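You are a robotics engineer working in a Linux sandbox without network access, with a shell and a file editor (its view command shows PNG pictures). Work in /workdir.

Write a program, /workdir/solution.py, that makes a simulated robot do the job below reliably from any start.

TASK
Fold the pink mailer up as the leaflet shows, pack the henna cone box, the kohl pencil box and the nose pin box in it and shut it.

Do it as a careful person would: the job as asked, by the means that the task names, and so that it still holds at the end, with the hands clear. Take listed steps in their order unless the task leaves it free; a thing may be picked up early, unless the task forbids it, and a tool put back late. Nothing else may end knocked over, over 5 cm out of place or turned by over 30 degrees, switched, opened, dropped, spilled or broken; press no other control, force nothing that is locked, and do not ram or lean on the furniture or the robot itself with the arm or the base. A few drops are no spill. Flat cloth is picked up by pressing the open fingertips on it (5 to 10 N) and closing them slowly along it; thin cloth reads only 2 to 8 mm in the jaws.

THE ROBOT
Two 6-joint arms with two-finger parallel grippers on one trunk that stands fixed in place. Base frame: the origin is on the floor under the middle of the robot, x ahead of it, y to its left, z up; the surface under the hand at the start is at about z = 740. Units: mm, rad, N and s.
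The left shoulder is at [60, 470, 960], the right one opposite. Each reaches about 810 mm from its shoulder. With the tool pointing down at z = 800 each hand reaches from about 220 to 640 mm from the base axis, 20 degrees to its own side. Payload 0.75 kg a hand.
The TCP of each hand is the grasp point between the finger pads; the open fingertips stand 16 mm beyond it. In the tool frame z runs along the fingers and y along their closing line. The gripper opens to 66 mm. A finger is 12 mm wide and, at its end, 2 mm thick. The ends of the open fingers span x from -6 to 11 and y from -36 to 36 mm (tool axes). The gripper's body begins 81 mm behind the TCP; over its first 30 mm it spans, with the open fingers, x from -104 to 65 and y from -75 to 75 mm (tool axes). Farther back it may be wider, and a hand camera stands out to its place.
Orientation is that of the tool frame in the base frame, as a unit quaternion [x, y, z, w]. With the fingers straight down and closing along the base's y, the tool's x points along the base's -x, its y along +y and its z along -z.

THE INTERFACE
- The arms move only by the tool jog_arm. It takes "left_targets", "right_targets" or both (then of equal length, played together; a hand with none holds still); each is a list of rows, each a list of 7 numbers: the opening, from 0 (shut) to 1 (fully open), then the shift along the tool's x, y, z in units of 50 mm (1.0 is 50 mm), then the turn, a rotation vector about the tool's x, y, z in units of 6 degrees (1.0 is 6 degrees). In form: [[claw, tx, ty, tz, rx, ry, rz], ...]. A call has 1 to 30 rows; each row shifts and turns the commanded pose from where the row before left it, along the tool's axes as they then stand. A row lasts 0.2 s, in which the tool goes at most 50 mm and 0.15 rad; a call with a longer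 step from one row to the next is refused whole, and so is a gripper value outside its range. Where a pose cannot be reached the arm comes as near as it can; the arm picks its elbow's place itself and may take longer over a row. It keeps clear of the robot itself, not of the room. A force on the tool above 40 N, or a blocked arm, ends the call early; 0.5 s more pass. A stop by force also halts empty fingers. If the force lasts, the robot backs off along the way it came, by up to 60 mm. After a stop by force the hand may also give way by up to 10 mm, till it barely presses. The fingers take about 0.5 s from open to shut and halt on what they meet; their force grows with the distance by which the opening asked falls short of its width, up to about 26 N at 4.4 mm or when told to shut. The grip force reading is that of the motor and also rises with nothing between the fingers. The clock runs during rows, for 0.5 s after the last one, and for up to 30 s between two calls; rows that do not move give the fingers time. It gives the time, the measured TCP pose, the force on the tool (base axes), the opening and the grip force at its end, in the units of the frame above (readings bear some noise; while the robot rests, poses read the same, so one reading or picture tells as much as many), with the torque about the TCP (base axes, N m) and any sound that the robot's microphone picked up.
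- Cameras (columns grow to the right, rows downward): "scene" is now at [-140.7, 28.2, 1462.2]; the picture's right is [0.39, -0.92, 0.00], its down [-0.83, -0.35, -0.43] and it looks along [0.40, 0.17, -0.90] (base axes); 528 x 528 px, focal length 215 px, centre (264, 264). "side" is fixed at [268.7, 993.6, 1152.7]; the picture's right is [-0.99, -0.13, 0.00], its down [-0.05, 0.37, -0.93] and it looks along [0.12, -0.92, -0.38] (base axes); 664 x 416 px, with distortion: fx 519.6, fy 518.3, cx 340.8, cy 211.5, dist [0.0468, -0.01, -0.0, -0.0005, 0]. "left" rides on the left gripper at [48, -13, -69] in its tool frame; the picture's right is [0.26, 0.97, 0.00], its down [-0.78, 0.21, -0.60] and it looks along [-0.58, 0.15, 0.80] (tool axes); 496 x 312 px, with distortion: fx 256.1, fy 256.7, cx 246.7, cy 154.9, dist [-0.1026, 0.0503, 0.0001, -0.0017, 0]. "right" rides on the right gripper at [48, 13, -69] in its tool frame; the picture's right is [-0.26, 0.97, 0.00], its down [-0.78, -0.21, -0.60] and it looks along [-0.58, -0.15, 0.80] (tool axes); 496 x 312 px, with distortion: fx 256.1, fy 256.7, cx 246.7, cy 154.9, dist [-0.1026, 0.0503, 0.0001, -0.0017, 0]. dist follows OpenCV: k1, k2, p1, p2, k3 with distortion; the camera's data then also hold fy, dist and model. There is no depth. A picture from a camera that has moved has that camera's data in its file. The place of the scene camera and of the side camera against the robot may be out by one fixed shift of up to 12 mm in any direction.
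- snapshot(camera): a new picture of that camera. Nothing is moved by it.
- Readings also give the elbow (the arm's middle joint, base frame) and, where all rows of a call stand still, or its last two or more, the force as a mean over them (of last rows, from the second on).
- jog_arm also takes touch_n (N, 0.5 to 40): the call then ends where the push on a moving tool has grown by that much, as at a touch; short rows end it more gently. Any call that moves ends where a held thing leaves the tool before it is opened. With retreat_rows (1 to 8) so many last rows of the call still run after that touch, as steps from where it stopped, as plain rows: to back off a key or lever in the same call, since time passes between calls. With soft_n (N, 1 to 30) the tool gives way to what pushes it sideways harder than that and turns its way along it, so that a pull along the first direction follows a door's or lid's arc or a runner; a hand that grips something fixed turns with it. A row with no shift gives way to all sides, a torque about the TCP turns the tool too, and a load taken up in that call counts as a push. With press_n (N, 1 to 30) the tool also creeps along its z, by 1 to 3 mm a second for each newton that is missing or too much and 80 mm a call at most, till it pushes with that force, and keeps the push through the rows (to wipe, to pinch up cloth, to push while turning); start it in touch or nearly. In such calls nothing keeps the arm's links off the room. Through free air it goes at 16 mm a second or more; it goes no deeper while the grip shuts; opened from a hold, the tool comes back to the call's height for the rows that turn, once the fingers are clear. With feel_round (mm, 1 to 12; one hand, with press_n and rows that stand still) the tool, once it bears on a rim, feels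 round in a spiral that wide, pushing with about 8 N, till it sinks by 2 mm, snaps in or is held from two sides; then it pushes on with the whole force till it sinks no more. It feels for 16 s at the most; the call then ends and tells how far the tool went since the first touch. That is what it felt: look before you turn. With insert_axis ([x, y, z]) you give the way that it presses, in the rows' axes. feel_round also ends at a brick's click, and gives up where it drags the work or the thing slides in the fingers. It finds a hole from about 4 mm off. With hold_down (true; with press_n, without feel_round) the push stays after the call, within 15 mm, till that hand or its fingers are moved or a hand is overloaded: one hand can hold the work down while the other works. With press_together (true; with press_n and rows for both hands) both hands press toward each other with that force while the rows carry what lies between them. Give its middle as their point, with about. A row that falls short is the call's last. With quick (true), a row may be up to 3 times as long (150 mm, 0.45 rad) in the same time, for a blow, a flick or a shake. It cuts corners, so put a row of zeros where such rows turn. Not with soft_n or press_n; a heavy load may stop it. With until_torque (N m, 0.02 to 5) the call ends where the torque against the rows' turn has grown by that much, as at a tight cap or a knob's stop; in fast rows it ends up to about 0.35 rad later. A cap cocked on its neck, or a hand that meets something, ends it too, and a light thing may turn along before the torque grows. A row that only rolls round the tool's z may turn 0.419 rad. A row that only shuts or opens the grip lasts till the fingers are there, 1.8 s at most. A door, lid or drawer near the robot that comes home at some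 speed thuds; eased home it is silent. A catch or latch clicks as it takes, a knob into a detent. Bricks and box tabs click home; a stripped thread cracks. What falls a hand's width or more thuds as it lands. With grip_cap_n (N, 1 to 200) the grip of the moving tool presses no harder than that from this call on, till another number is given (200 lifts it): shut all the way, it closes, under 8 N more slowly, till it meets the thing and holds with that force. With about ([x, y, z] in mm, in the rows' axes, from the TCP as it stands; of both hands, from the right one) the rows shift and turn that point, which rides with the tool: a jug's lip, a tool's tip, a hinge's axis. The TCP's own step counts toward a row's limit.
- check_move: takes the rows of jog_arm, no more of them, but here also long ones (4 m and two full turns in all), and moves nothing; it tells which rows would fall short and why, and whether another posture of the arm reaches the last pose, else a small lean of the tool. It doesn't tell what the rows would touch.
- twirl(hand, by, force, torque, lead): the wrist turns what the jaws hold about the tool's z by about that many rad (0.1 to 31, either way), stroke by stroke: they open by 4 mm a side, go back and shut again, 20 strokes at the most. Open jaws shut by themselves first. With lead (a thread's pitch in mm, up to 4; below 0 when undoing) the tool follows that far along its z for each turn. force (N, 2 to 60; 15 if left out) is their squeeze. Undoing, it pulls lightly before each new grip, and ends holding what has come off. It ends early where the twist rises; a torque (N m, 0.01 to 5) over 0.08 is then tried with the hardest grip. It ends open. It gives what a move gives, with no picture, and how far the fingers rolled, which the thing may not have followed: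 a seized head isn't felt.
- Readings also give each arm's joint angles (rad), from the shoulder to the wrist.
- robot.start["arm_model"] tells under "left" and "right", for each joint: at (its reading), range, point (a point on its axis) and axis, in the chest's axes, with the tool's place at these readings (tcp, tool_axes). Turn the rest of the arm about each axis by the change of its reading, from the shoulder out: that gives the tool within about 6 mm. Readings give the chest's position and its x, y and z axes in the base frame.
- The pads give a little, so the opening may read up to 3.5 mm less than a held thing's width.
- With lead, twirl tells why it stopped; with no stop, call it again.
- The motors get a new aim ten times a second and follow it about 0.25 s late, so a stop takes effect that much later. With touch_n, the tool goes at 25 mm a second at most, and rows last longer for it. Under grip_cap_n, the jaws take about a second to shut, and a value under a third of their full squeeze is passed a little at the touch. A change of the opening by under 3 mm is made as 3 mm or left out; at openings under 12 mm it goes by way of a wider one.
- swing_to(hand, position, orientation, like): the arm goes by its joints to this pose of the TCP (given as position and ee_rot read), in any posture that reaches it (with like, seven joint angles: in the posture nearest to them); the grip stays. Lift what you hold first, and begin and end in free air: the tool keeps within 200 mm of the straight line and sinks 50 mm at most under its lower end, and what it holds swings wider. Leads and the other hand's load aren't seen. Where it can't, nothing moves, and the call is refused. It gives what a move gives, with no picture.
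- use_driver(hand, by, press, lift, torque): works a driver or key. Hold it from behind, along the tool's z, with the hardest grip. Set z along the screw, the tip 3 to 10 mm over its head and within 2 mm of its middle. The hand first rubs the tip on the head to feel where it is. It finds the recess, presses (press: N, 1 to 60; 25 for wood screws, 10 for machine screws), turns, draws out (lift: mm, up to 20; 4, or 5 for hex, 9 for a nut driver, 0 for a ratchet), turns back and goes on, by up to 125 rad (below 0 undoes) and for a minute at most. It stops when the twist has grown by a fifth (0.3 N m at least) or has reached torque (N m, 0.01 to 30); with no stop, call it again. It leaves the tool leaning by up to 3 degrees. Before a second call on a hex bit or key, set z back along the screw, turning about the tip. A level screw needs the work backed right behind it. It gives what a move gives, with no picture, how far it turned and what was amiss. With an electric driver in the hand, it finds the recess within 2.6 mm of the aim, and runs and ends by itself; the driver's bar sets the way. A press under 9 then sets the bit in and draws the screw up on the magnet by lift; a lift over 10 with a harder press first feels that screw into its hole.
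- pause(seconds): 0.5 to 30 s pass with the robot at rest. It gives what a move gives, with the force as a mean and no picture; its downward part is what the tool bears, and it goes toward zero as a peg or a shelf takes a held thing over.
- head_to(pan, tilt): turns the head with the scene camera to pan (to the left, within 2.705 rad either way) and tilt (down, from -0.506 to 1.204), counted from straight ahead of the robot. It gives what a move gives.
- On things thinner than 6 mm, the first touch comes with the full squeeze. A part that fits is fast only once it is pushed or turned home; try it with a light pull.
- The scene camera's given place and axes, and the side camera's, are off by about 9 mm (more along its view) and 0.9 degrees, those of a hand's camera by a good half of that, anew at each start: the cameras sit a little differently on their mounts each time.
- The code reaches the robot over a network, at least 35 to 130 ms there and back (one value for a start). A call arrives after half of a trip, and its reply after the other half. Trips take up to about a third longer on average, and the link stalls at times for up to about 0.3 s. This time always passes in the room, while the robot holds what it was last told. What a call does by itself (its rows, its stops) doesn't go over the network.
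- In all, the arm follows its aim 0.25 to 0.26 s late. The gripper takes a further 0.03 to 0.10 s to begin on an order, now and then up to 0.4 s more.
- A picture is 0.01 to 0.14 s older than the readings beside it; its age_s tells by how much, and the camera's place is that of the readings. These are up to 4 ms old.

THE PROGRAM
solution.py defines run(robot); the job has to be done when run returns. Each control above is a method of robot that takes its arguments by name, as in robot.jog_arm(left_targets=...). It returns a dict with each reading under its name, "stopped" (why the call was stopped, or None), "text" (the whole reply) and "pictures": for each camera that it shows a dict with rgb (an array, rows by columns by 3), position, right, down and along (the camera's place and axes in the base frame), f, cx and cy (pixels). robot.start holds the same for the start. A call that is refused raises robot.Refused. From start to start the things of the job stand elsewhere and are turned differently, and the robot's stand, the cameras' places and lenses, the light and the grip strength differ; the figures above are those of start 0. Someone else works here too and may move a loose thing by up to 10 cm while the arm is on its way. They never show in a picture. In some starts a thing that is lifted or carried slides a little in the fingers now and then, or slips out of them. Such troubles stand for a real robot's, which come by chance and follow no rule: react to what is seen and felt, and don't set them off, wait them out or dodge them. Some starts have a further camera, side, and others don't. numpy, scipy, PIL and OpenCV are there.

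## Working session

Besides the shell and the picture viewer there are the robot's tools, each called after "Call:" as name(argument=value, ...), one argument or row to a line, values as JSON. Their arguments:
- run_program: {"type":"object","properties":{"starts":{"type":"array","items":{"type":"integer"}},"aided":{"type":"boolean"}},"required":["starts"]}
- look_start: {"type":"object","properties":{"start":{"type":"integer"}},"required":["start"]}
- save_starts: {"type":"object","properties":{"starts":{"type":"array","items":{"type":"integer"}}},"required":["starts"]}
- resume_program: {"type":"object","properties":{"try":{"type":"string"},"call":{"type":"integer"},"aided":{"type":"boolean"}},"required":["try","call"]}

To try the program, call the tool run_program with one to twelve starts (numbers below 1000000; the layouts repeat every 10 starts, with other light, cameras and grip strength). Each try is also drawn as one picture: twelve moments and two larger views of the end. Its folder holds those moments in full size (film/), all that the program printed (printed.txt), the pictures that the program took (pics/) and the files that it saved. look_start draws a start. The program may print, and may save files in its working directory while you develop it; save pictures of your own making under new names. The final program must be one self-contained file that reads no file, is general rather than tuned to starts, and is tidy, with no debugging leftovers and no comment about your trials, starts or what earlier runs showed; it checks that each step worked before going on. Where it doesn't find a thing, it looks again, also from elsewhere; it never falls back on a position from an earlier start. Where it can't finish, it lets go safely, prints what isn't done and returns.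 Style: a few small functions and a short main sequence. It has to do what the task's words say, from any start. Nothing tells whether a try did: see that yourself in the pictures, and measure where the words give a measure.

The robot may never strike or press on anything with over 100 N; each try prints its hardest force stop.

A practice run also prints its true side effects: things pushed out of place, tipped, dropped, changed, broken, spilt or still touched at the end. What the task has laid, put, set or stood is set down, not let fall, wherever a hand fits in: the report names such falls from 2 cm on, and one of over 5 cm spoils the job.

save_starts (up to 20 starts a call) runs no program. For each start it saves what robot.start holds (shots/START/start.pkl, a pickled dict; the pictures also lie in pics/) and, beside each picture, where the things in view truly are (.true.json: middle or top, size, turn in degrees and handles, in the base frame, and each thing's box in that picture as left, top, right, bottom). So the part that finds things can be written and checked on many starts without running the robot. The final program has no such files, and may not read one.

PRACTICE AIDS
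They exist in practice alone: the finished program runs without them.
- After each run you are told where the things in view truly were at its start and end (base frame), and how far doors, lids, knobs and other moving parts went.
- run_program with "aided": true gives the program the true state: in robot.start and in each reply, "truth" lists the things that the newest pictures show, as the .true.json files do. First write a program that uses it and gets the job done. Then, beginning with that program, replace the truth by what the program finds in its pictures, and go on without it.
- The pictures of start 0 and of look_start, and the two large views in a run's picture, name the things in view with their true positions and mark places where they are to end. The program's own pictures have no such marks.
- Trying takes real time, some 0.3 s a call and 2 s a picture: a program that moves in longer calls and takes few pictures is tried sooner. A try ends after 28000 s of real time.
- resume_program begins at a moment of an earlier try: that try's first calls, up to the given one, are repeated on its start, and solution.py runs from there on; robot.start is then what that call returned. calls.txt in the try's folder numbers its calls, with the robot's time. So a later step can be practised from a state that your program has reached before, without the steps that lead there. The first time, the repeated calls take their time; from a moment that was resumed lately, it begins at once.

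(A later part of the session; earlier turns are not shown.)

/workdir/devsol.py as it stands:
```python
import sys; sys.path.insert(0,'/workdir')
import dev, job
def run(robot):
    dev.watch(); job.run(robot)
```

```bash
cd /workdir && wc -l core.py boxes.py job.py dev.py devsol.py && cat core.py
```

```text
  764 core.py
   61 boxes.py
  907 job.py
   92 dev.py
    4 devsol.py
 1828 total
import contextlib
import itertools
import re
import traceback  # dbg

import cv2
import numpy as np
from scipy.ndimage import map_coordinates
from scipy.optimize import least_squares
from scipy.spatial.transform import Rotation

TABLE = 740.0
CARD = 3.0
JAW = 66.0
TIP = np.array([3.7, 0.0, 16.0])        # middle of the fingertips in the tool frame
SIDE = {'left': 1, 'right': -1}


class Failed(Exception):
    """A step could not be done."""


class Stopped(Failed):
    """A move was cut short."""


class Slipped(Stopped):
    """What was held left the fingers, in this row of the move."""


# ---------------------------------------------------------------- geometry

def unit(a):
    return np.asarray(a, float) / np.linalg.norm(a)


def spin(vector):
    return cv2.Rodrigues(np.asarray(vector, float))[0]


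def turn(axis, degrees):
    return spin(unit(axis) * np.radians(degrees))


def rotvec(R):
    return Rotation.from_matrix(R).as_rotvec()


def frame(R=np.eye(3), p=(0, 0, 0)):
    T = np.eye(4)
    T[:3, :3], T[:3, 3] = R, p
    return T


def flat(x, y, yaw, z=TABLE):
    return frame(turn((0, 0, 1), yaw), (x, y, z))


def heading(T):
    return np.degrees(np.arctan2(T[1, 0], T[0, 0]))


def carry(T, points):
    return np.asarray(points, float) @ T[:3, :3].T + T[:3, 3]


def nudge(T, x):
    """T shifted by x[:3] and turned by x[3:] (mm at an arm of 200 mm)."""
    return frame(spin(x[3:6] / 200) @ T[:3, :3], T[:3, 3] + x[:3])


def squared(columns):
    U, _, V = np.linalg.svd(np.array(columns, float).T)
    return U @ V


def between(A, B, t):
    R = spin(rotvec(B[:3, :3] @ A[:3, :3].T) * t) @ A[:3, :3]
    return frame(R, A[:3, 3] * (1 - t) + B[:3, 3] * t)


def apart(A, B):
    return np.linalg.norm(A[:3, 3] - B[:3, 3]), np.linalg.norm(rotvec(A[:3, :3] @ B[:3, :3].T))


def above(T, height):
    return frame(p=(0, 0, height)) @ T


def near(A, B, length):
    return apart(A, B)[0] < length and apart(A, B)[1] < length / 170


HOME = flat(370, 15, 0)                 # where the mailer is worked on


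# ---------------------------------------------------------------- arms

class Arm:
    """One arm: its kinematics, its measured faults and the state of its command."""
    JOINTS = [0, 1, 3, 4, 5, 6]
    LAG = np.array([[-2.5, -5.5, -13, -3, -5.5, -2], [2.5, 0, 2.5, 3, 4.5, 2]]) / 1000
    GIVE = np.array([60, 30, 25, 45, 35, 60]) / 1000
    STIFFNESS = np.array([110, 300, 330, 80, 160, 15]) * 1000.0

    def __init__(self, name, start):
        model, chest = start['arm_model'][name], np.array([0, 0, 960.0])
        self.name, self.side = name, SIDE[name]
        self.zero = np.array(model['at'])[self.JOINTS]
        self.range = np.array(model['range'])[self.JOINTS]
        self.pivots = np.array(model['point'])[self.JOINTS] + chest
        self.axes = np.array([unit(a) for a in np.array(model['axis'])[self.JOINTS]])
        self.rest = frame(squared(model['tool_axes']), model['tcp'] + chest)
        self.offset = np.zeros(6)           # true joint angles less their readings
        self.mount = None                   # the camera in the tool frame
        self.command = self.zero.copy()     # joint angles last commanded
        self.goal = self.zero.copy()        # joint readings last aimed at
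        self.sense = np.zeros(6)            # way in which each joint last moved
        self.load = np.zeros(6)             # what is commanded on top, to push
        self.lag = self.LAG.copy()          # how far each joint trails, going back and going on
        self.run = np.zeros(6)              # how far each joint has gone since it last turned back
        self.opening = JAW
        self.pinned = None                  # where the fingertips hold the mailer down
        self.read(start)

    def read(self, reply):
        self.q = np.array(reply[self.name + '_joint angles'])[self.JOINTS]
        self.gap = reply[self.name + '_finger_gap']
        self.force = np.array(reply[self.name + '_wrist_force'])

    def forward(self, q):
        """Tool frame and Jacobian at these joint angles."""
        R, t, axes, pivots = np.eye(3), np.zeros(3), [], []
        for axis, pivot, angle in zip(self.axes, self.pivots, q - self.zero):
            axes.append(R @ axis)
            pivots.append(R @ pivot + t)
            R = R @ spin(axis * angle)
            t = pivots[-1] - R @ pivot
        T = frame(R, t) @ self.rest
        return T, np.vstack([np.cross(axes, T[:3, 3] - pivots).T, 200 * np.transpose(axes)])

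    def tool(self, q):
        return self.forward(q + self.offset)[0]

    def tip(self, q=None):
        """True frame of the fingertips."""
        return self.tool(self.q if q is None else q) @ frame(p=TIP)

    def solve(self, tip, q, anew=0):
        """Joint readings near q that bring the fingertips to this frame, or None.

        With anew (1 or -1), the wrist is bent that way, whatever posture q leads to."""
        want, q = tip @ frame(p=-TIP), q + self.offset
        for _ in range(80):
            T, J = self.forward(q)
            miss = np.r_[want[:3, 3] - T[:3, 3], 200 * rotvec(want[:3, :3] @ T[:3, :3].T)]
            if np.linalg.norm(miss) < 0.02:
                break
            step = np.linalg.solve(J.T @ J + 9 * np.eye(6), J.T @ miss)
            q = q + step * min(1, 0.3 / np.abs(step).max())
        else:
            return None
        if anew:
            if q[4] * anew < 0:
                q = q * [1, 1, 1, 1, -1, 1] + [0, 0, 0, np.pi, 0, np.pi]
            q = (q + np.pi) % (2 * np.pi) - np.pi
        q = q - self.offset
        low = self.range[:, 0] + [0.05, 0.05, 0.25, 0.05, 0.05, 0.05]
        return q if np.all((q > low) & (q < self.range[:, 1] - 0.05)) else None

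    def swing(self, tip):
        """Joint readings, one set a row, that lead to this frame by an even turn of all joints."""
        end = self.solve(tip, self.goal, anew=True)
        if end is None:
            raise Failed(f'the {self.name} hand cannot reach {tip[:3, 3].round()}')
        count = int(np.max(np.abs(end - self.goal) / [0.06, 0.06, 0.07, 0.1, 0.1, 0.12])) + 1
        return [self.goal + (end - self.goal) * k / count for k in range(1, count + 1)]

    def follow(self, tip):
        q = self.solve(tip, self.goal)
        if q is None:
            raise Failed(f'the {self.name} hand cannot reach {tip[:3, 3].round()}')
        return q

    def pressing(self, tip, force, point=None):
        """The frame to aim at so that the fingers, held up at this frame, push with that force."""
        q = self.follow(tip)
        tool, J = self.forward(q + self.offset)
        lever = (tip[:3, 3] if point is None else point) - tool[:3, 3]
        return self.tip(q + J.T @ np.r_[force, np.cross(lever, force) / 200] / self.STIFFNESS)

    def aim(self, q):
        """Command the joints to q, with their friction and sag allowed for; gives the tool's step."""
        step = np.where(np.abs(q - self.goal) > 3e-4, q - self.goal, 0)
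        self.run = np.where(step * self.sense < 0, 0, self.run) + np.abs(step)
        self.sense = np.where(step, np.sign(step), self.sense)
        self.goal = self.goal + step
        wrist = carry(self.forward(self.goal)[0], (0, 0, -200)) - self.pivots[1]
        back, on = self.lag - np.outer([1, 0], [0, 8.8e-5 * np.hypot(*wrist[:2]), 0, 0, 0, 0])
        before = self.forward(self.command)[0]
        self.command = self.goal + (on + back) / 2 + self.sense * (on - back) / 2 + self.load
        return before, self.forward(self.command)[0]

    def rows(self, before, after, count):
        rows = []
        for k in range(count):
            step = np.linalg.inv(between(before, after, k / count)) @ between(before, after, (k + 1) / count)
            rows.append([self.opening / JAW, *step[:3, 3] / 50, *rotvec(step[:3, :3]) / np.radians(6)])
        return np.array(rows).tolist()

    def learn(self):
        """After a move through free air, take what the joints lack of their goal as lag."""
        for lag, sense in zip(self.lag, (-1, 1)):
            lag += 0.25 * np.clip(self.goal - self.q, -0.006, 0.006) * (self.sense == sense) * (self.run > 0.02)
        self.run[:] = 0

    def trim(self):
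        """Set the command to make up for what the joints lack of their goal."""
        miss = self.goal - self.q
        self.load = self.load + np.where(miss * self.sense > 0, miss, 0)
        self.sense = np.where(np.abs(miss) > 0.002, np.sign(miss), self.sense)

    def lose_command(self):
        """After a stop, the command lies where the arm has got to."""
        self.command, self.goal, self.sense = self.q.copy(), self.q.copy(), np.zeros(6)


class Rig:
    """The robot with its two arms, and what it knows of the things."""

    def __init__(self, robot):
        self.robot = robot
        self.left, self.right = self.arms = [Arm(name, robot.start) for name in SIDE]
        self.clicked = self.carrying = False
        self.whites = {}                    # the table's colour in each camera
        self.surveys = []                   # frames of the blank, each with the hands' sights of it
        self.head = None                    # true frame of the scene camera
        self.base = HOME                    # frame of the mailer's base
        self.angles = {}                    # its hinge angles, as expected
        self.fitted = {}                    # and as last seen
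        self.pictures = []                  # in these pictures
        self.places = {}                    # for each box, where it was left and which arm was there

    def other(self, arm):
        return self.left if arm is self.right else self.right

    def jog(self, rows, **options):
        self.reply = self.robot.jog_arm(**{arm.name + '_targets': r for arm, r in rows.items()}, **options)
        for arm in self.arms:
            arm.read(self.reply)
        self.clicked |= 'click' in self.reply['text']
        return self.reply['stopped']

    def play(self, rows, **options):
        count = max(len(r) for r in rows.values())
        for arm in rows:
            rows[arm] = rows[arm] + [[arm.opening / JAW] + [0] * 6] * (count - len(rows[arm]))
        for k in range(0, count, 30):
            stopped = self.jog({arm: r[k:k + 30] for arm, r in rows.items()}, **options)
            short = [arm for arm in rows if f'{arm.name} hand out of reach' in self.reply['text']]
            for arm in rows if short else ():
                arm.lose_command()
            if stopped:
                self.recover({arm: arm.goal for arm in self.arms if arm not in rows})
            if 'held thing left' in (stopped or ''):
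                raise Slipped(k + int(re.search(r'row (\d+)', stopped + ' row 30')[1]))
            if stopped or short and k + 30 < count:
                raise Stopped(f"a move was cut short: {stopped or 'out of reach'}")

    def recover(self, goals):
        """A stop leaves both commands where the arms are; a hand that was at rest takes up its own again."""
        for attempt in range(4):
            rows = {}
            for arm in self.arms:
                arm.lose_command()
            if not goals or attempt == 3:
                return
            self.step(rows, goals, pace=8)
            if not self.jog(rows):
                return

    def step(self, rows, goals, pace=48):
        """Add the rows that take the arms to these joint angles together, by pace mm a row at most."""
        steps = {arm: arm.aim(q) for arm, q in goals.items()}
        count = int(max(max(length / pace, angle / 0.14) for length, angle in (apart(*s) for s in steps.values()))) + 1
        for arm, step in steps.items():
            rows.setdefault(arm, []).extend(arm.rows(*step, count))

    def move(self, ways, pace=30, free=True, exact=False, loaded=False):
        """Take the arms through their lists of fingertip frames together, by pace mm a row.

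        A frame may come paired with the opening that the fingers take on the way to it."""
        rows, ends, here = {}, [], {arm: arm.tip(arm.goal) for arm in ways}
        for arm in () if loaded else ways:
            arm.load = np.zeros(6)
        for k in range(max(len(way) for way in ways.values())):
            there = {arm: way[min(k, len(way) - 1)] for arm, way in ways.items()}
            for arm in ways:
                if isinstance(there[arm], tuple):
                    there[arm], arm.opening = there[arm]
            spans = [apart(here[arm], there[arm]) for arm in ways]
            count = int(max(max(length / pace, angle / min(0.1, pace / 100)) for length, angle in spans)) + 1
            for t in np.arange(1, count + 1) / count:
                self.step(rows, {arm: arm.follow(between(here[arm], there[arm], t)) for arm in ways}, min(48, 1.5 * pace))
            here = there
            ends.append(len(rows[arm]))
        try:
            self.play(rows)
        except Slipped as slip:
            print('slip', slip)  # dbg
            if self.carrying:
                raise
            done = min(int(np.searchsorted(ends, slip.args[0])), len(ends) - 1)
            return self.move({arm: way[min(done, len(way) - 1):] for arm, way in ways.items()}, pace, False, exact, loaded)
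        for arm in ways if free else ():
            arm.learn()
        for _ in range(2 if exact else 0):
            off = [arm for arm in ways if apart(arm.tip(), here[arm])[0] > 1.2]
            for arm in off:
                arm.trim()
            if off:
                self.settle({arm: arm.goal for arm in off})

    def settle(self, goals, pace=48):
        """Command the arms anew to joint angles close by."""
        rows = {}
        self.step(rows, goals, pace)
        try:
            self.play(rows)
        except Slipped:
            if self.carrying:
                raise
            self.settle(goals, pace)

    def push(self, arm, way, pace=8, stride=2, settle=0):
        """Move against springy card, making up on the way for what the joints give under its load."""
        for part in [way[k:k + stride] for k in range(0, len(way), stride)] + [way[-1:]] * settle:
            self.move({arm: part}, pace, free=False, loaded=True)
            arm.load = np.clip(arm.load + arm.goal - arm.q, -arm.GIVE, arm.GIVE)

    def bear(self, arm, force):
        """Push with the fingertips where they are."""
        tool, J = arm.forward(arm.goal + arm.offset)
        lever = arm.tip(arm.goal)[:3, 3] - tool[:3, 3]
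        arm.load = J.T @ np.r_[force, np.cross(lever, force) / 200] / arm.STIFFNESS
        arm.sense = np.where(np.abs(arm.load) > 0.002, np.sign(arm.load), arm.sense)
        self.settle({arm: arm.goal}, pace=4)

    def jump(self, arm, tip, wrist=1):
        """Swing the arm to this frame; its command is then known exactly."""
        q = arm.solve(tip, arm.goal, anew=wrist)
        tool = arm.forward(q)[0]
        arm.read(self.robot.swing_to(hand=arm.name, position=tool[:3, 3].tolist(), like=np.insert(q, 2, 0).tolist(),
< truncated lines 361-482 >
...12):
            far, near = np.array([-0.358, s * 0.098, -1]), np.array([0.208, s * 0.416, -1])
            edges.append([(-0.88, s * gap / 2, 16) + d * far, far, (-3, 0, 0)])
            edges.append([(8.71, s * (gap / 2 + 2.71), 16) + d * near, near, (0, 3 * s, 0)])
        edges += [[(x, s * gap / 2, 16), (1, 0, 0), (0, 0, 3)] for x in np.linspace(1, 6.7, 6)]
    return np.array(edges, float).transpose(1, 0, 2)


def find_mount(pictures, nominal, gap):
    """The camera's frame on the hand, from the outline of the open fingers."""
    picture, edges = pictures[0], finger_edges(gap)
    dark = -np.max([p.light for p in pictures], axis=0)
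    soft = cv2.GaussianBlur(np.clip(dark, -110, -60), (0, 0), 2)
    shifts = np.array(list(itertools.product(np.arange(-15, 15.1, 1.5), repeat=3)))
    at, normal = picture.pixels(edges[0] - shifts[:, None], nominal), picture.normals(*edges, nominal)[1]
    score = np.nansum(sample(soft, at - 4 * normal) - sample(soft, at + 4 * normal), axis=1)
    x = np.r_[shifts[score.argmax()], 0, 0, 0]
    for reach in (8, 4, 2, 2):
        at, normal = picture.normals(*edges, nudge(nominal, x))
        found, size = steps_across(dark, at, normal, reach, 1.5)
        x = least_squares(lambda x: np.r_[
            ((picture.pixels(edges[0], nudge(nominal, x)) - found) * normal).sum(1)[size > 30] / 0.3,
            x[:3] / 5, x[3:] / 1.2], x, loss='soft_l1').x
    return nudge(nominal, x)


# ---------------------------------------------------------------- the mailer

def mailer_panels():
    """Name: (parent, point on the hinge, axis, outline), on the flat blank with x towards the lid."""
    def both_sides(*half):
        return np.array([(u, -v) for u, v in half] + [*half[::-1]])
    panels = {'base': (None, (0, 0), (1, 0), both_sides((-56.5, 98.3), (56.5, 98.3))),
              'front': ('base', (-56.5, 0), (0, 1), both_sides((-119.6, 94.9), (-56.5, 94.9))),
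              'back': ('base', (56.5, 0), (0, -1), both_sides((56.5, 94.9), (119.6, 94.9))),
              'lid': ('back', (119.6, 0), (0, -1), both_sides((119.6, 87.5), (229.2, 87.5))),
              'flap': ('lid', (229.2, 0), (0, -1), both_sides((229.2, 82.3), (269.7, 81.9), (278.9, 75.3), (285, 67.6)))}
    ear = np.array([(60, 94.9), (117.7, 94.9), (116, 122.5), (101.9, 147.7), (60, 147.7)])
    for name, parent, v, outline in (
            ('outer', 'base', 98.3, [(-58.1, 98.3), (58.1, 98.3), (58.1, 161.4), (-58.1, 161.4)]),
            ('top', 'outer', 161.4, [(-55, 161.4), (55, 161.4), (54, 168), (-54, 168)]),
            ('inner', 'top', 168, [(-54, 168), (54, 168), (51, 230.2), (-51, 230.2)]),
            ('front ear', 'front', 94.9, (ear * [-1, 1])[::-1]), ('back ear', 'back', 94.9, ear),
            ('wing', 'lid', 86.9, [(122, 86.9), (222, 86.9), (203.7, 140.6), (170.6, 140.8), (164.6, 138.6),
                                   (143.3, 123.3), (128.2, 106.9)])):
        for s in (1, -1):
            panels[name, s] = (parent if parent in panels else (parent, s), (0, s * v), (s, 0),
                               (np.array(outline) * [1, s])[::s])
    return panels


def rim(outline):
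    """Points along a panel's outline, with the edge's direction and its outward side at each."""
    edges = []
    for a, b in zip(outline, np.roll(outline, -1, 0)):
        count, d = int(np.linalg.norm(b - a) / 5) + 1, unit(b - a)
        edges += [[(*(a + (b - a) * (k + 0.5) / count), CARD / 2), (*d, 0), (d[1], -d[0], 0)] for k in range(count)]
    return np.array(edges).transpose(1, 0, 2)


PANELS = mailer_panels()
HINGES = list(PANELS)[1:]
RIMS = {name: rim(panel[3]) for name, panel in PANELS.items()}


def folded(name, angles):
    """The frame that takes a panel from the flat blank to its place at these hinge angles."""
    parent, pivot, axis, _ = PANELS[name]
    if parent is None:
        return np.eye(4)
    R, pivot = turn((*axis, 0), angles.get(name, 0)), np.array([*pivot, CARD / 2])
    return folded(parent, angles) @ frame(R, pivot - R @ pivot)


def shadow(picture, base, angles):
    """Where the mailer shows in the picture."""
    mask = np.zeros(picture.pink.shape, np.float32)
    for name in PANELS:
        at = picture.pixels(carry(base @ folded(name, angles), RIMS[name][0])) - 0.5
        at = at[~np.isnan(at[:, 0])]
        if len(at) > 2:
            cv2.fillPoly(mask, [np.int32(at * 8)], 1, shift=3)
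    return mask


def silhouette(picture, base, angles, reach):
    """Points on the mailer's outline in the picture, the pixels at which they are found, their normals,
    and how the points move with the base's x, y and yaw and with each hinge."""
    frames, parts = {name: base @ folded(name, angles) for name in PANELS}, []
    for name, T in frames.items():
        points, along, outward = RIMS[name]
        eye = carry(np.linalg.inv(T), picture.place[:3, 3]) - points
        points = carry(T, points + np.outer(((eye * outward).sum(1) < 0) * np.sign(eye[:, 2]), (0, 0, CARD / 2)))
        rates = np.zeros((len(points), 3, 3 + len(HINGES)))
        rates[:, :2, :2], rates[:, :, 2] = np.eye(2), np.cross((0, 0, np.pi / 180), points - base[:3, 3])
        while name != 'base':
            parent, pivot, axis, _ = PANELS[name]
            lever = points - carry(frames[name], (*pivot, CARD / 2))
            rates[:, :, 3 + HINGES.index(name)] = np.cross(frames[name][:3, :2] @ np.radians(axis), lever)
            name = parent
        parts.append((points, along @ T[:3, :3].T, outward @ T[:3, :3].T, rates))
    points, along, outward, rates = map(np.concatenate, zip(*parts))
    (at, normal), mask = picture.normals(points, along, outward), shadow(picture, base, angles)
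    found, size = steps_across(picture.pink, at, normal, reach, 1.5, picture.lit)
    good = (size > 0.1) & (sample(mask, at + 2 * normal) + sample(mask, at + 5 * normal) < 0.1)
    good &= (sample(mask, at - 3 * normal) > 0.9) & (sample(picture.pink, found + 3 * normal) < 0.15)
    good &= sample(picture.clear, found) > 0.5
    return points[good], found[good], normal[good], rates[good]


def misses(picture, points, found, normal, place=None):
    return np.nan_to_num(((picture.pixels(points, place) - found) * normal).sum(1))


def fit_mailer(pictures, base, angles):
    """The base's frame and the hinge angles that fit the mailer's outline in the pictures.

    Hinges expected at 0 or 90 degrees are held there by the table or by other panels; the others spring."""
    x = first = np.array([*base[:2, 3], heading(base), *[angles.get(h, 0) for h in HINGES]])
    firm = np.r_[0.05, 0.05, 0.2, np.where(first[3:] % 90 == 0, 0.7, 0.1)] ** 2
    for reach in (18, 12, 8, 5, 3, 3):
        matrix, pull = np.diag(firm), firm * (first - x)
        for picture in pictures:
            coarse = np.linalg.norm(picture.place[:3, 3] - base[:3, 3]) / picture.data['f']
            points, found, normal, rates = silhouette(picture, flat(*x[:3]), dict(zip(HINGES, x[3:])), int(reach / coarse) + 2)
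            miss = misses(picture, points, found, normal)
            slope = np.stack([misses(picture, points + step, found, normal) - miss for step in np.eye(3)], 1)
            noise = 0.3 ** 2 + (slope ** 2).sum(1)
            J, weight = np.einsum('ni,nij->nj', slope, rates), 0.2 / (noise + (2.5 * miss / reach) ** 2)
            matrix, pull = matrix + (J.T * weight) @ J, pull - (J.T * weight) @ miss
        x = x + np.linalg.solve(matrix, pull)
    return flat(*x[:3]), dict(zip(HINGES, x[3:]))


def agreement(pictures, base, angles):
    """The area, in square cm, of pink less table in the pictures where the mailer should show."""
    return sum((shadow(p, base, angles) * p.votes()).sum()
               * (np.linalg.norm(p.place[:3, 3] - base[:3, 3]) / p.data['f']) ** 2 for p in pictures) / 100


def spot_mailer(picture, base, angles, yaws):
    """How well the mailer matches a picture of the scene at best, and where; it is turned from base by one of the yaws."""
    def grid(xs, ys):
        return np.stack(np.meshgrid(xs, ys, [TABLE + CARD], indexing='ij'), -1)[:, :, 0]
    places, tries = grid(range(100, 800, 4), range(-620, 680, 4)), []
    around = picture.pixels(grid(*(base[:2, 3:] + np.arange(-320, 321, 4))))
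    view = np.nan_to_num(sample(picture.votes(), picture.pixels(places)))
    for yaw in yaws:
        turned = base @ flat(0, 0, yaw, 0)
        shape = np.nan_to_num(sample(shadow(picture, turned, angles), around))
        score = cv2.filter2D(view, -1, shape, borderType=cv2.BORDER_CONSTANT) / shape.sum()
        tries.append((score.max(), frame(turned[:3, :3], places.reshape(-1, 3)[score.argmax()] - (0, 0, CARD))))
    return max(tries, key=lambda found: found[0])


def locate(rig, *other_angles):
    """Look for the mailer, folded as expected or else to the other angles; gives the frame of its base."""
    downward = [arm for arm in rig.arms if (arm.tool(arm.q) @ arm.mount)[2, 2] < -0.1]
    rig.pictures = pictures = [rig.look(arm) for arm in (None, *downward)]
    tries = []
    for angles in (rig.angles, *other_angles):
        for base in (rig.base, spot_mailer(pictures[0], rig.base, angles, range(-36, 37, 4))[1]):
            fit = fit_mailer(pictures, base, angles)
            tries.append((agreement(pictures, *fit) - 8 * bool(tries), fit))
    rig.base, rig.fitted = max(tries, key=lambda fit: fit[0])[1]
    return rig.base


def measure(rig, hinge):
    """The angle of a hinge in the last pictures, however far it is from the expected one."""
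    def score(angle):
        return agreement(rig.pictures, rig.base, {**rig.fitted, hinge: angle}) - 0.08 * abs(angle - rig.fitted[hinge])
    angles = rig.fitted[hinge] + np.arange(-120, 121, 10)
    best = max(angles[(angles > min(rig.fitted[hinge] - 1, -70 if hinge == 'lid' else -25)) & (angles < 160)], key=score)
    if best != rig.fitted[hinge]:
        rig.angles[hinge] = best
        rig.base, rig.fitted = fit_mailer(rig.pictures, rig.base, rig.angles)
    return rig.fitted[hinge]


# ---------------------------------------------------------------- calibration

def fit_camera(picture, blank, reaches, doubt):
    """Move the picture's camera till the flat blank's outline fits; gives the points that do."""
    first, x = picture.place, np.zeros(6)
    for reach in reaches:
        edges = silhouette(picture, blank, {}, reach)[:3]
        x = least_squares(lambda x: np.r_[misses(picture, *edges, nudge(first, x)), x / doubt],
                          x, loss='cauchy', f_scale=reach / 5, max_nfev=15).x
        picture.place = nudge(first, x)
    return [part[np.abs(misses(picture, *edges)) < 0.7] for part in edges]


def sight(arm, q, picture, blank):
    """The blank's outline in a hand's picture, however far the arm's readings are out."""
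    tries = []
    for first in (36, 24, 14):
        picture.place = arm.tool(q) @ arm.mount
        tries.append(fit_camera(picture, blank, (first, 14, 8, 5, 3), 20))
    points, found, normal = max(tries, key=lambda edges: len(edges[0]))
    return arm, q, picture, (carry(np.linalg.inv(blank), points), found, normal)


def calibrate(rig):
    """Fit the joint offsets of both arms to all their sights of the blank; gives its latest frame."""
    def placed(x):
        return [blank @ flat(*own, 0) for (blank, _), own in zip(rig.surveys, x[24:].reshape(-1, 3))]

    def residuals(x):
        own, out = dict(zip(rig.arms, x[:24].reshape(2, 12))), [x[24:] / 20]
        for blank, (_, sights) in zip(placed(x), rig.surveys):
            for arm, q, picture, edges in sights:
                camera = arm.forward(q + own[arm][:6] / 200)[0] @ nudge(arm.mount, own[arm][6:])
                out.append(misses(picture, *edges, np.linalg.inv(blank) @ camera) / 3)
        return np.concatenate(out + [own[arm] / [3, 3, 3, 8, 8, 8, 0.4, 0.4, 0.4, 1, 1, 1] for arm in rig.arms])

    x = least_squares(residuals, np.zeros(24 + 3 * len(rig.surveys)), loss='soft_l1', f_scale=0.5, max_nfev=30).x
    print('calibrate', x, [len(s[3][0]) for s in rig.surveys[-1][1]], residuals(x).std() * 3)  # dbg
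    for arm, own in zip(rig.arms, x[:24].reshape(2, 12)):
        arm.offset, arm.mount = own[:6] / 200, nudge(arm.mount, own[6:])
    return placed(x)[-1]


def parked(arm):
    return hand((330, 15 + arm.side * 270, 960), camera=(-0.3, arm.side, 0))


def park(rig, *arms):
    rig.swing({arm: parked(arm) for arm in arms or rig.arms})


def reachable(arm, tip):
    """The frame, drawn in towards the shoulder as far as is needed."""
    inward = unit([60 - tip[0, 3], 470 * arm.side - tip[1, 3], 0])
    for shift in range(0, 300, 15):
        moved = frame(tip[:3, :3], tip[:3, 3] + shift * inward)
        if arm.solve(moved, arm.goal, anew=True) is not None:
            return moved
    raise Failed('no view of the mailer is within reach')


def tour(rig, arm, blank):
    """Views of the blank from several postures of the arm."""
    s, views = arm.side, [(arm, arm.q, rig.look(arm))]
    for p, point, camera in (((70, 90 * s, 210), (-0.3, -0.2 * s, -1), (-1, 0, 0)),
                             ((-20, 170 * s, 130), (0, -1.0 * s, -1), (-1, 0, 0)),
                             ((30, 130 * s, 110), (0.4, -0.8 * s, -1), (0, 0, 1)),
                             ((0, 100 * s, 140), (0.4, 0, -1), (-1, 0, 0)),
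                             ((20, 120 * s, 110), (0, 0, -1), (-0.3, s, 0))):
        rig.swing({arm: reachable(arm, hand(carry(blank, p), point, camera))})
        views.append((arm, arm.q, rig.look(arm)))
    park(rig, arm)
    if arm.mount is None:
        nominal = np.mean([np.linalg.inv(arm.tool(q)) @ picture.place for _, q, picture in views], 0)
        arm.mount = find_mount([view[2] for view in views], frame(squared(nominal[:3, :3].T), nominal[:3, 3]), JAW)
    return views


def spot_blank(rig):
    """Rough frame of the flat blank, and the picture of the scene that shows it."""
    for aside in (0, 200, 0):
        rig.swing({arm: frame(p=(0, aside * arm.side, 0)) @ parked(arm) for arm in rig.arms})
        picture = rig.look()
        match, blank = spot_mailer(picture, HOME, {}, range(-180, 180, 3))
        if match > 0.45:
            return blank, picture
    raise Failed('the mailer is not to be seen')


def survey(rig):
    """Find the flat blank, and calibrate both arms and all cameras on it."""
    blank = spot_blank(rig)[0]
    for _ in range(4):
        before, views = blank, [view for arm in rig.arms for view in tour(rig, arm, blank)]
        blank, picture = spot_blank(rig)
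        if near(before, blank, 10):
            break
    else:
        raise Failed('the mailer does not lie still')
    rig.surveys.append((blank, [sight(*view, blank) for view in views]))
    rig.base = calibrate(rig)
    fit_camera(picture, rig.base, (8, 4, 3, 3), np.array([9, 9, 9, 3, 3, 3]))
    rig.head = picture.place


def get_ready(rig):
    for arm in rig.arms:
        rig.jump(arm, parked(arm))
    rig.robot.head_to(pan=0.0, tilt=1.0)
    survey(rig)
```

```bash
cd /workdir && sed -n 1,420p job.py
```

```text
from boxes import *


def lean(degrees, towards):
    """The way the fingers point when the hand leans by so much towards that compass direction."""
    return -turn((0, 0, 1), towards) @ turn((0, 1, 0), degrees)[:, 2]


def posed(p, tilt, towards, roll=0):
    """The hand leaning by tilt towards a compass direction; unrolled, its camera is on its lower side."""
    R = turn((0, 0, 1), towards) @ turn((0, 1, 0), tilt) @ np.diag([1, -1, -1]) @ turn((0, 0, 1), roll)
    return frame(R, p)


def within_reach(arm, tip, rise=100):
    q = arm.solve(above(tip, rise), arm.zero, anew=True)
    return q is not None and abs(q[5]) < 2.6 and q[4] > 0.25 and arm.solve(tip, q) is not None


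def facing(arm, place):
    """A level frame at this place, with its x towards the arm's shoulder."""
    x, y, z = place[:3, 3]
    return flat(x, y, np.degrees(np.arctan2(arm.pivots[1][1] - y, arm.pivots[1][0] - x)), z)


def look_at(rig, arm, place):
    """A close picture of this place, or None if it is too far."""
    for tilt in (0, 10, -10, 20, -20, -30, -40, 30):
        tip = facing(arm, place) @ posed((0, 0, 0), tilt, 0) @ frame(p=(50, 0, -170))
        if within_reach(arm, tip, 0):
            rig.grip({arm: JAW}, rows=1, grip_cap_n=200)
            park(rig, rig.other(arm))
            rig.swing({arm: tip})
            return rig.look(arm)


def guesses(rig, name):
    """Places where the box may be, each with an arm to look there: where it was left, then where it shows."""
    if name in rig.places:
        yield rig.places[name]
    for x, y in ((0, 0), (-30, 220), (110, -110)):
        rig.swing({arm: frame(p=(x, y * arm.side, 0)) @ parked(arm) for arm in rig.arms})
        found = [fit for arm in (None, *rig.arms) for fit in spot_box(rig.look(arm), name, TABLE, 30)]
        for _, place in sorted(found, key=lambda fit: fit[0]):
            yield rig.left if place[1, 3] > 0 else rig.right, place


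def find_box(rig, name):
    """The arm that is over the box, and the box's frame."""
    for arm, place in guesses(rig, name):
        for _ in range(3):
            picture = look_at(rig, arm, place)
            found = spot_box(picture, name, place[2, 3], 5.5) if picture else []
            if not found:
                break
            before, place = place, found[0][1]
            if apart(before, place)[0] < 30:
                rig.places[name] = arm, place
                rig.box(name, place)  # dbg
                return arm, place
    raise Failed(f'the {name} is not to be found')


def grasps(size, most):
    """Fingertip frames for taking a box across its width, in its own frame, the most upright first."""
    leans = itertools.product(range(-most, most + 1, 12), (0, -7, 7) if most > 36 else (0,))
    for along, across in sorted(leans, key=lambda t: abs(t[0]) + 4 * abs(t[1])):
        for yaw in (0, 180) + (90, 270) * (most > 36 and size[0] < JAW - 8):
            R = turn((0, 0, 1), yaw) @ turn((1, 0, 0), across) @ turn((0, 1, 0), along) @ hand((0, 0, 0))[:3, :3]
            yield frame(R, (4 * R[0, 2], 4 * R[1, 2], 4.5 + abs(along) / 16 + abs(across) / 3))


def plan_shift(arm, size, box, places, most=48):
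    """A grasp on the box and the first of the places to which it can take it."""
    for grasp in grasps(size, most):
        for place in places if within_reach(arm, box @ grasp) else ():
            if within_reach(arm, place @ grasp):
                return grasp, place


def take(rig, arm, name, box, grasp):
    """Lift the box; tells whether it is in the hand."""
    tip, size = box @ grasp, BOXES[name][0]
    rig.swing({arm: above(tip, 100)})
    rig.move({arm: [above(tip, 28)]}, pace=20, exact=True)
    if lies_at(rig.look(arm), name, box):
        rig.grip({arm: min(JAW, abs(grasp[:3, 1]) @ size + 24)}, rows=2)
        rig.move({arm: [tip]}, pace=6)
        rig.grip({arm: 0}, rows=3, grip_cap_n=7)
        rig.carrying = arm.gap > 10
        print('grip', arm.gap, grasp[:3, 2])  # dbg
    rig.move({arm: [above(tip, 100)]}, pace=15)
    rig.carrying = rig.carrying and arm.gap > 10
    return rig.carrying


def set_down(rig, arm, tip):
    if arm.gap < 10:
        raise Stopped('the box has slipped from the fingers')
    rig.move({arm: [above(tip, 10)]}, pace=10, exact=True)
    rig.move({arm: [tip]}, pace=4, free=False)
    rig.carrying = False
    rig.grip({arm: min(JAW, arm.gap + 9)}, rows=3, grip_cap_n=200)
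    rig.move({arm: [above(tip, 100)]}, pace=12)


def withdraw(rig, arm):
    """After a move that was cut short: lower what the hand holds till it touches, let go and rise."""
    if rig.carrying and arm.gap > arm.opening + 10:
        down = arm.tip()[2, :3] * (TABLE - arm.tip()[2, 3]) / 30
        rig.jog({arm: [[0, *down / 50, 0, 0, 0]] * 30}, touch_n=8)
        rig.recover({})
    wider, rig.carrying = 12 if rig.carrying else 24, False
    rig.grip({arm: min(JAW, arm.gap + wider)}, rows=3, grip_cap_n=200)
    rig.move({arm: [above(arm.tip(), max(10, TABLE + 120 - arm.tip()[2, 3]))]}, pace=10, free=False)


@contextlib.contextmanager
def guarded(rig, arm):
    """Take a move that is cut short as a try that has failed."""
    try:
        yield
    except Stopped:
        print('STOP', traceback.format_exc(limit=4).replace('\n', ' ')[-420:])  # dbg
        withdraw(rig, arm)


def room(name, box, blank):
    """How far the box is from being in the way of the blank and of the hands that fold it."""
    hull = cv2.convexHull(np.float32(np.vstack([panel[3] for panel in PANELS.values()])))
    points = carry(box, np.r_[corners(BOXES[name][0])[::2], [(0, 0, 0)]])
    gaps = [-cv2.pointPolygonTest(hull, p[:2], True) - 25 * t for t in np.linspace(0, 1, 5)
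            for p in carry(np.linalg.inv(between(blank, HOME, t)), points)]
    return min(*gaps, abs(box[1, 3] - HOME[1, 3]) - 240)


def free_places(rig, arm, name, box):
    """Places on bare table and out of the mailer's way, on the arm's side; the nearest to the box first."""
    size, picture, found = BOXES[name][0], rig.pictures[0], []
    area = np.array(list(itertools.product(np.linspace(-0.5, 0.5, 15), np.linspace(-0.5, 0.5, 9), [0]))) * np.add(size, 50)
    bare = np.float32((picture.hsv[..., 1] < 0.25) & (picture.hsv[..., 2] > 0.5))
    places = [flat(x, y * arm.side, yaw) for x in range(270, 560, 15) for y in range(265, 540, 15) for yaw in (0, 90)]
    for place in sorted(places, key=lambda place: apart(place, box)[0]):
        if np.all(sample(bare, picture.pixels(carry(place, area))) > 0.5) and room(name, place, rig.base) > 30:
            found += [place, place @ flat(0, 0, 180, 0)]
    return found[:60]


def rake(rig, arm, name, box):
    """Draw a box that is too far to be gripped towards the shoulder, with the fingertips behind it or else on it."""
    size, place = BOXES[name][0], facing(arm, box)
    depth = np.abs(place[:3, 0] @ box[:3, :3]) @ size / 2
    for (x, w), tilt in itertools.product(((-depth - 16, 9), (0, size[2] - 4)), range(16, 66, 4)):
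        first, last = (place @ posed((x + pull, 0, w), tilt, 0) for pull in (0, 64))
        if within_reach(arm, first, 40):
            rig.grip({arm: 26}, rows=1)
            rig.swing({arm: above(first, 40)})
            rig.move({arm: [first, last, above(last, 60)]}, pace=8, free=False)
            rig.places[name] = arm, last @ np.linalg.inv(first) @ box
            return
    raise Failed(f'the {name} is out of reach')


def put_aside(rig, arm, name, box):
    plan = plan_shift(arm, BOXES[name][0], box, free_places(rig, arm, name, box))
    if plan is None:
        return rake(rig, arm, name, box)
    grasp, place = plan
    if take(rig, arm, name, box, grasp):
        rig.swing({arm: above(place @ grasp, 100)})
        rig.places[name] = arm, place
        set_down(rig, arm, place @ grasp)


def clear_way(rig):
    """Put aside the boxes that lie on the blank or on its way to the place of work."""
    for name in BOXES:
        for _ in range(8):
            park(rig)
            blank = locate(rig)
            arm, box = find_box(rig, name)
            if room(name, box, blank) > 12:
                break
            with guarded(rig, arm):
                put_aside(rig, arm, name, box)
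        else:
            raise Failed(f'the {name} is in the way')


def put_in(rig, arm, name, box, grasp, inside):
    if take(rig, arm, name, box, grasp):
        over = above(inside @ grasp, 100 - inside[2, 3])
        rig.swing({arm: rig.base @ frame(p=(-25, 235 * arm.side, 0)) @ over})
        rig.move({arm: [rig.base @ frame(p=(-10, 0, 0)) @ over]}, pace=20)
        rig.places[name] = arm, locate(rig) @ inside
        rig.move({arm: [above(rig.base @ over, -25)]}, pace=10, exact=True)
        set_down(rig, arm, rig.base @ inside @ grasp)


def pack_box(rig, name, level, most):
    """Lay the box along the middle of the mailer at this level, with the hand leaning by most degrees or less."""
    size = BOXES[name][0]
    for _ in range(8):
        park(rig)
        mailer = locate(rig)
        arm, box = find_box(rig, name)
        if np.all(np.abs(carry(np.linalg.inv(mailer) @ box, corners(size))[:, :2]) < (46, 80)):
            return
        plan = plan_shift(arm, size, box, [mailer @ flat(0, 0, yaw, level) for yaw in (90, 270)], most)
        with guarded(rig, arm):
            if plan is None:
                put_aside(rig, arm, name, box)
            else:
                put_in(rig, arm, name, box, plan[0], np.linalg.inv(mailer) @ plan[1])
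    raise Failed(f'the {name} is not in the mailer')


def pack(rig):
    level = CARD
    for name, most in zip(BOXES, (12, 24, 36)):
        pack_box(rig, name, level, most)
        level += BOXES[name][0][2]
    park(rig)


# ---------------------------------------------------------------- holding the mailer

def approach(rig, arm, spot, height):
    """Bring the hand over this spot of the mailer, wherever that lies by then; gives the spot's frame."""
    for _ in range(4):
        before = rig.base
        rig.swing({arm: above(before @ spot, height)})
        if near(before, locate(rig), 12):
            return rig.base @ spot
    raise Failed('the mailer does not lie still')


def slide(rig, spots, force):
    """Take the mailer to the place of work under fingertips that press on these spots."""
    rig.move({arm: [arm.pressing(between(rig.base, HOME, t) @ spot, (0, 0, -force)) for t in np.linspace(0, 1, 10)]
              for arm, spot in spots.items()}, pace=8, free=False)
    for _ in range(2):
        lack = {arm: (HOME @ spot - arm.tip())[:3, 3] * (1, 1, 0) for arm, spot in spots.items()}
        rig.move({arm: [frame(p=lack[arm]) @ arm.tip(arm.goal)] for arm in spots}, pace=4, free=False)
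    rig.base = HOME


def drag_spot(arm, blank):
    for tilt, u in itertools.product((15, 30, 42), (30, 83, -30, 185)):
        spot = posed((u, 122 * arm.side, 6), tilt, 100 * arm.side)
        way = [above(between(blank, HOME, t) @ spot, -25) for t in (0, 0.3, 0.6, 1)]
        if way[0][0, 3] > 295 and all(within_reach(arm, tip, 85) for tip in way):
            return spot
    raise Failed('the mailer is out of reach')


def drag(rig, blank):
    """Slide the flat blank to the place of work with both hands."""
    spots = {arm: drag_spot(arm, blank) for arm in rig.arms}
    rig.grip({arm: JAW for arm in spots}, rows=1)
    rig.swing({arm: above(blank @ spot, 60) for arm, spot in spots.items()})
    rig.move({arm: [above(blank @ spot, 6)] for arm, spot in spots.items()}, exact=True)
    if near(blank, locate(rig), 15):
        rig.move({arm: [arm.pressing(rig.base @ spot, (0, 0, -10))] for arm, spot in spots.items()}, pace=3, free=False)
        slide(rig, spots, 10)
        blank = HOME
    for height, pace in ((12, 5), (60, 30)):
        rig.move({arm: [above(blank @ spot, height)] for arm, spot in spots.items()}, pace, free=False)


def lay_out(rig):
    """Clear the blank, draw it to the place of work and calibrate there once more."""
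    for _ in range(9):
        if not (rig.places and all(room(name, box, rig.base) > 0 for name, (_, box) in rig.places.items())):
            clear_way(rig)
        elif not near(rig.base, HOME, 9):
            drag(rig, rig.base)
        elif len(rig.surveys) == 1:
            survey(rig)
        else:
            return
        park(rig)
        locate(rig)
    raise Failed('the mailer could not be drawn to the place of work')


def press_down(rig, arm, force):
    tip = above(arm.pinned, 4)
    rig.move({arm: [tip, arm.pressing(tip, (0, 0, -force))]}, pace=3, free=False)


def pin(rig, arm, spot, force=24, height=110):
    """Hold the mailer down with the open fingertips on this spot."""
    rig.grip({arm: JAW}, rows=1, grip_cap_n=200)
    for _ in range(4):
        arm.pinned = tip = approach(rig, arm, spot, height)
        rig.move({arm: [above(tip, 10)]}, exact=True)
        press_down(rig, arm, force)
        if near(tip, locate(rig) @ spot, 15):
            if near(rig.base, HOME, 30):
                return
            slide(rig, {arm: above(spot, 4)}, 12)
            arm.pinned = HOME @ spot
        unpin(rig, arm)
    raise Failed('the mailer cannot be held down')


def unpin(rig, arm, height=110):
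    rig.move({arm: [above(arm.pinned, 14)]}, pace=5, free=False)
    rig.move({arm: [above(arm.pinned, height)]})


def astride(s, v, w, tilt=0, gap=0, u=0, back=0):
    """The hand across a side wall, its inner fingertip v from the middle at the height w.

    It leans outwards by tilt and towards the robot by back; a gap below 0 places the outer fingertip."""
    tip = hand((u, s * v, w), lean(tilt, 90 * s)) @ frame(turn((0, -1, 0), back))
    return tip @ frame(p=(0, s * gap / 2, 0))


@contextlib.contextmanager
def hold_side(rig, arm):
    """Pinch a finished side wall and press it down on the table."""
    rig.grip({arm: 34}, rows=1, grip_cap_n=200)
    tip = approach(rig, arm, astride(arm.side, 95, 36, u=-11, back=30), 70)
    rig.move({arm: [above(tip, 40), tip]}, pace=12)
    rig.grip({arm: 0}, rows=3)
    if arm.gap < 4:
        raise Failed('a side wall is not between the fingers')
    rig.bear(arm, (0, 0, -14))
    yield
    let_go(rig, arm)
    park(rig)


def sideways(arm, v, w):
    """The open hand pointing at its side wall, with the fingertips level."""
    return posed((0, v * arm.side, w), 71, 90 * arm.side)


def square_up(rig):
    """Take the folded mailer between the fingertips of both hands, and set it straight at the place of work.

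    Its frame is then known by the right hand's touch."""
    def both(base, v, height=0):
        return {arm: base @ sideways(arm, v, 52 + height) for arm in rig.arms}
    rig.grip({arm: JAW for arm in rig.arms}, rows=1, grip_cap_n=200)
    for _ in range(4):
        before = rig.base
        rig.swing(both(before, 122, 60))
        if near(before, locate(rig), 12):
            break
    for base, v, pace in ((rig.base, 122, 15), (rig.base, 97, 4), (HOME, 97, 4)):
        rig.move({arm: [tip] for arm, tip in both(base, v).items()}, pace, free=False)
    rig.move({rig.left: [both(HOME, 125)[rig.left]]}, pace=4, free=False)
    felt = rig.right.tip() @ np.linalg.inv(sideways(rig.right, 101.3, 0))
    rig.move({arm: [both(HOME, 125, height)[arm] for height in (0, 60)] for arm in rig.arms}, pace=15, free=False)
    park(rig)
    seen = locate(rig)
    rig.base = flat(seen[0, 3], felt[1, 3], heading(seen))
    print('felt', felt[:2, 3], round(heading(felt), 1), 'seen', seen[:2, 3], round(heading(seen), 1))  # dbg


@contextlib.contextmanager
def hold_top(rig, arm):
    """Press on the narrow top of a side wall, clear of the way of the wing."""
    aim = 92.5
    for _ in range(4):
        square_up(rig)
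        arm.pinned = rig.base @ sideways(arm, aim, 69)
        rig.swing({arm: rig.base @ sideways(arm, 125, 110)})
        rig.move({arm: [above(arm.pinned, 25), above(arm.pinned, 7)]}, pace=8, exact=True)
        press_down(rig, arm, 26)
        _, v, w = np.abs(carry(np.linalg.inv(rig.base), arm.tip()[:3, 3]))
        print('top', aim, carry(np.linalg.inv(rig.base), arm.tip()[:3, 3]), arm.force)  # dbg
        if abs(v - 93.6) < 2.2 and w > 60:
            break
        aim += np.clip(93.6 - v, -1.5, 1.5)
        leave_top(rig, arm)
    else:
        raise Failed('the mailer cannot be held down')
    yield
    print('top', carry(np.linalg.inv(rig.base), arm.tip()[:3, 3]), arm.force)  # dbg
    leave_top(rig, arm)


def leave_top(rig, arm):
    rig.move({arm: [above(arm.tip(), 14), rig.base @ sideways(arm, 125, 100)]}, pace=6, free=False)
    park(rig)


def let_go(rig, arm, height=70):
    rig.bear(arm, (0, 0, 0))
    rig.grip({arm: 30}, rows=3, grip_cap_n=200)
    rig.move({arm: [above(arm.tip(), height)]}, pace=10)


# ---------------------------------------------------------------- front wall and ears

def stands(rig, wanted, slack=20):
    """Look whether the hinges stand at about the wanted angles."""
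    before = dict(rig.angles)
    rig.angles.update(wanted)
    locate(rig, before)
    found = {hinge: measure(rig, hinge) for hinge in wanted}
    amiss = {hinge: angle for hinge, angle in found.items() if abs(angle - wanted[hinge]) > slack}
    rig.angles.update(amiss)
    return not amiss


def achieve(rig, step, arm, wanted, slack=20, hold=None):
    """Do the step with this arm, while the other may hold the mailer, till the hinges stand at the wanted angles."""
    for _ in range(3):
        allowed = 5
        with hold(rig, rig.other(arm)) if hold else contextlib.nullcontext(), guarded(rig, arm):
            step(rig, arm)
            allowed = slack
        if stands(rig, wanted, allowed):
            return
    raise Failed(f"the {arm.name} hand could not {step.__name__.replace('_', ' ')}")
```

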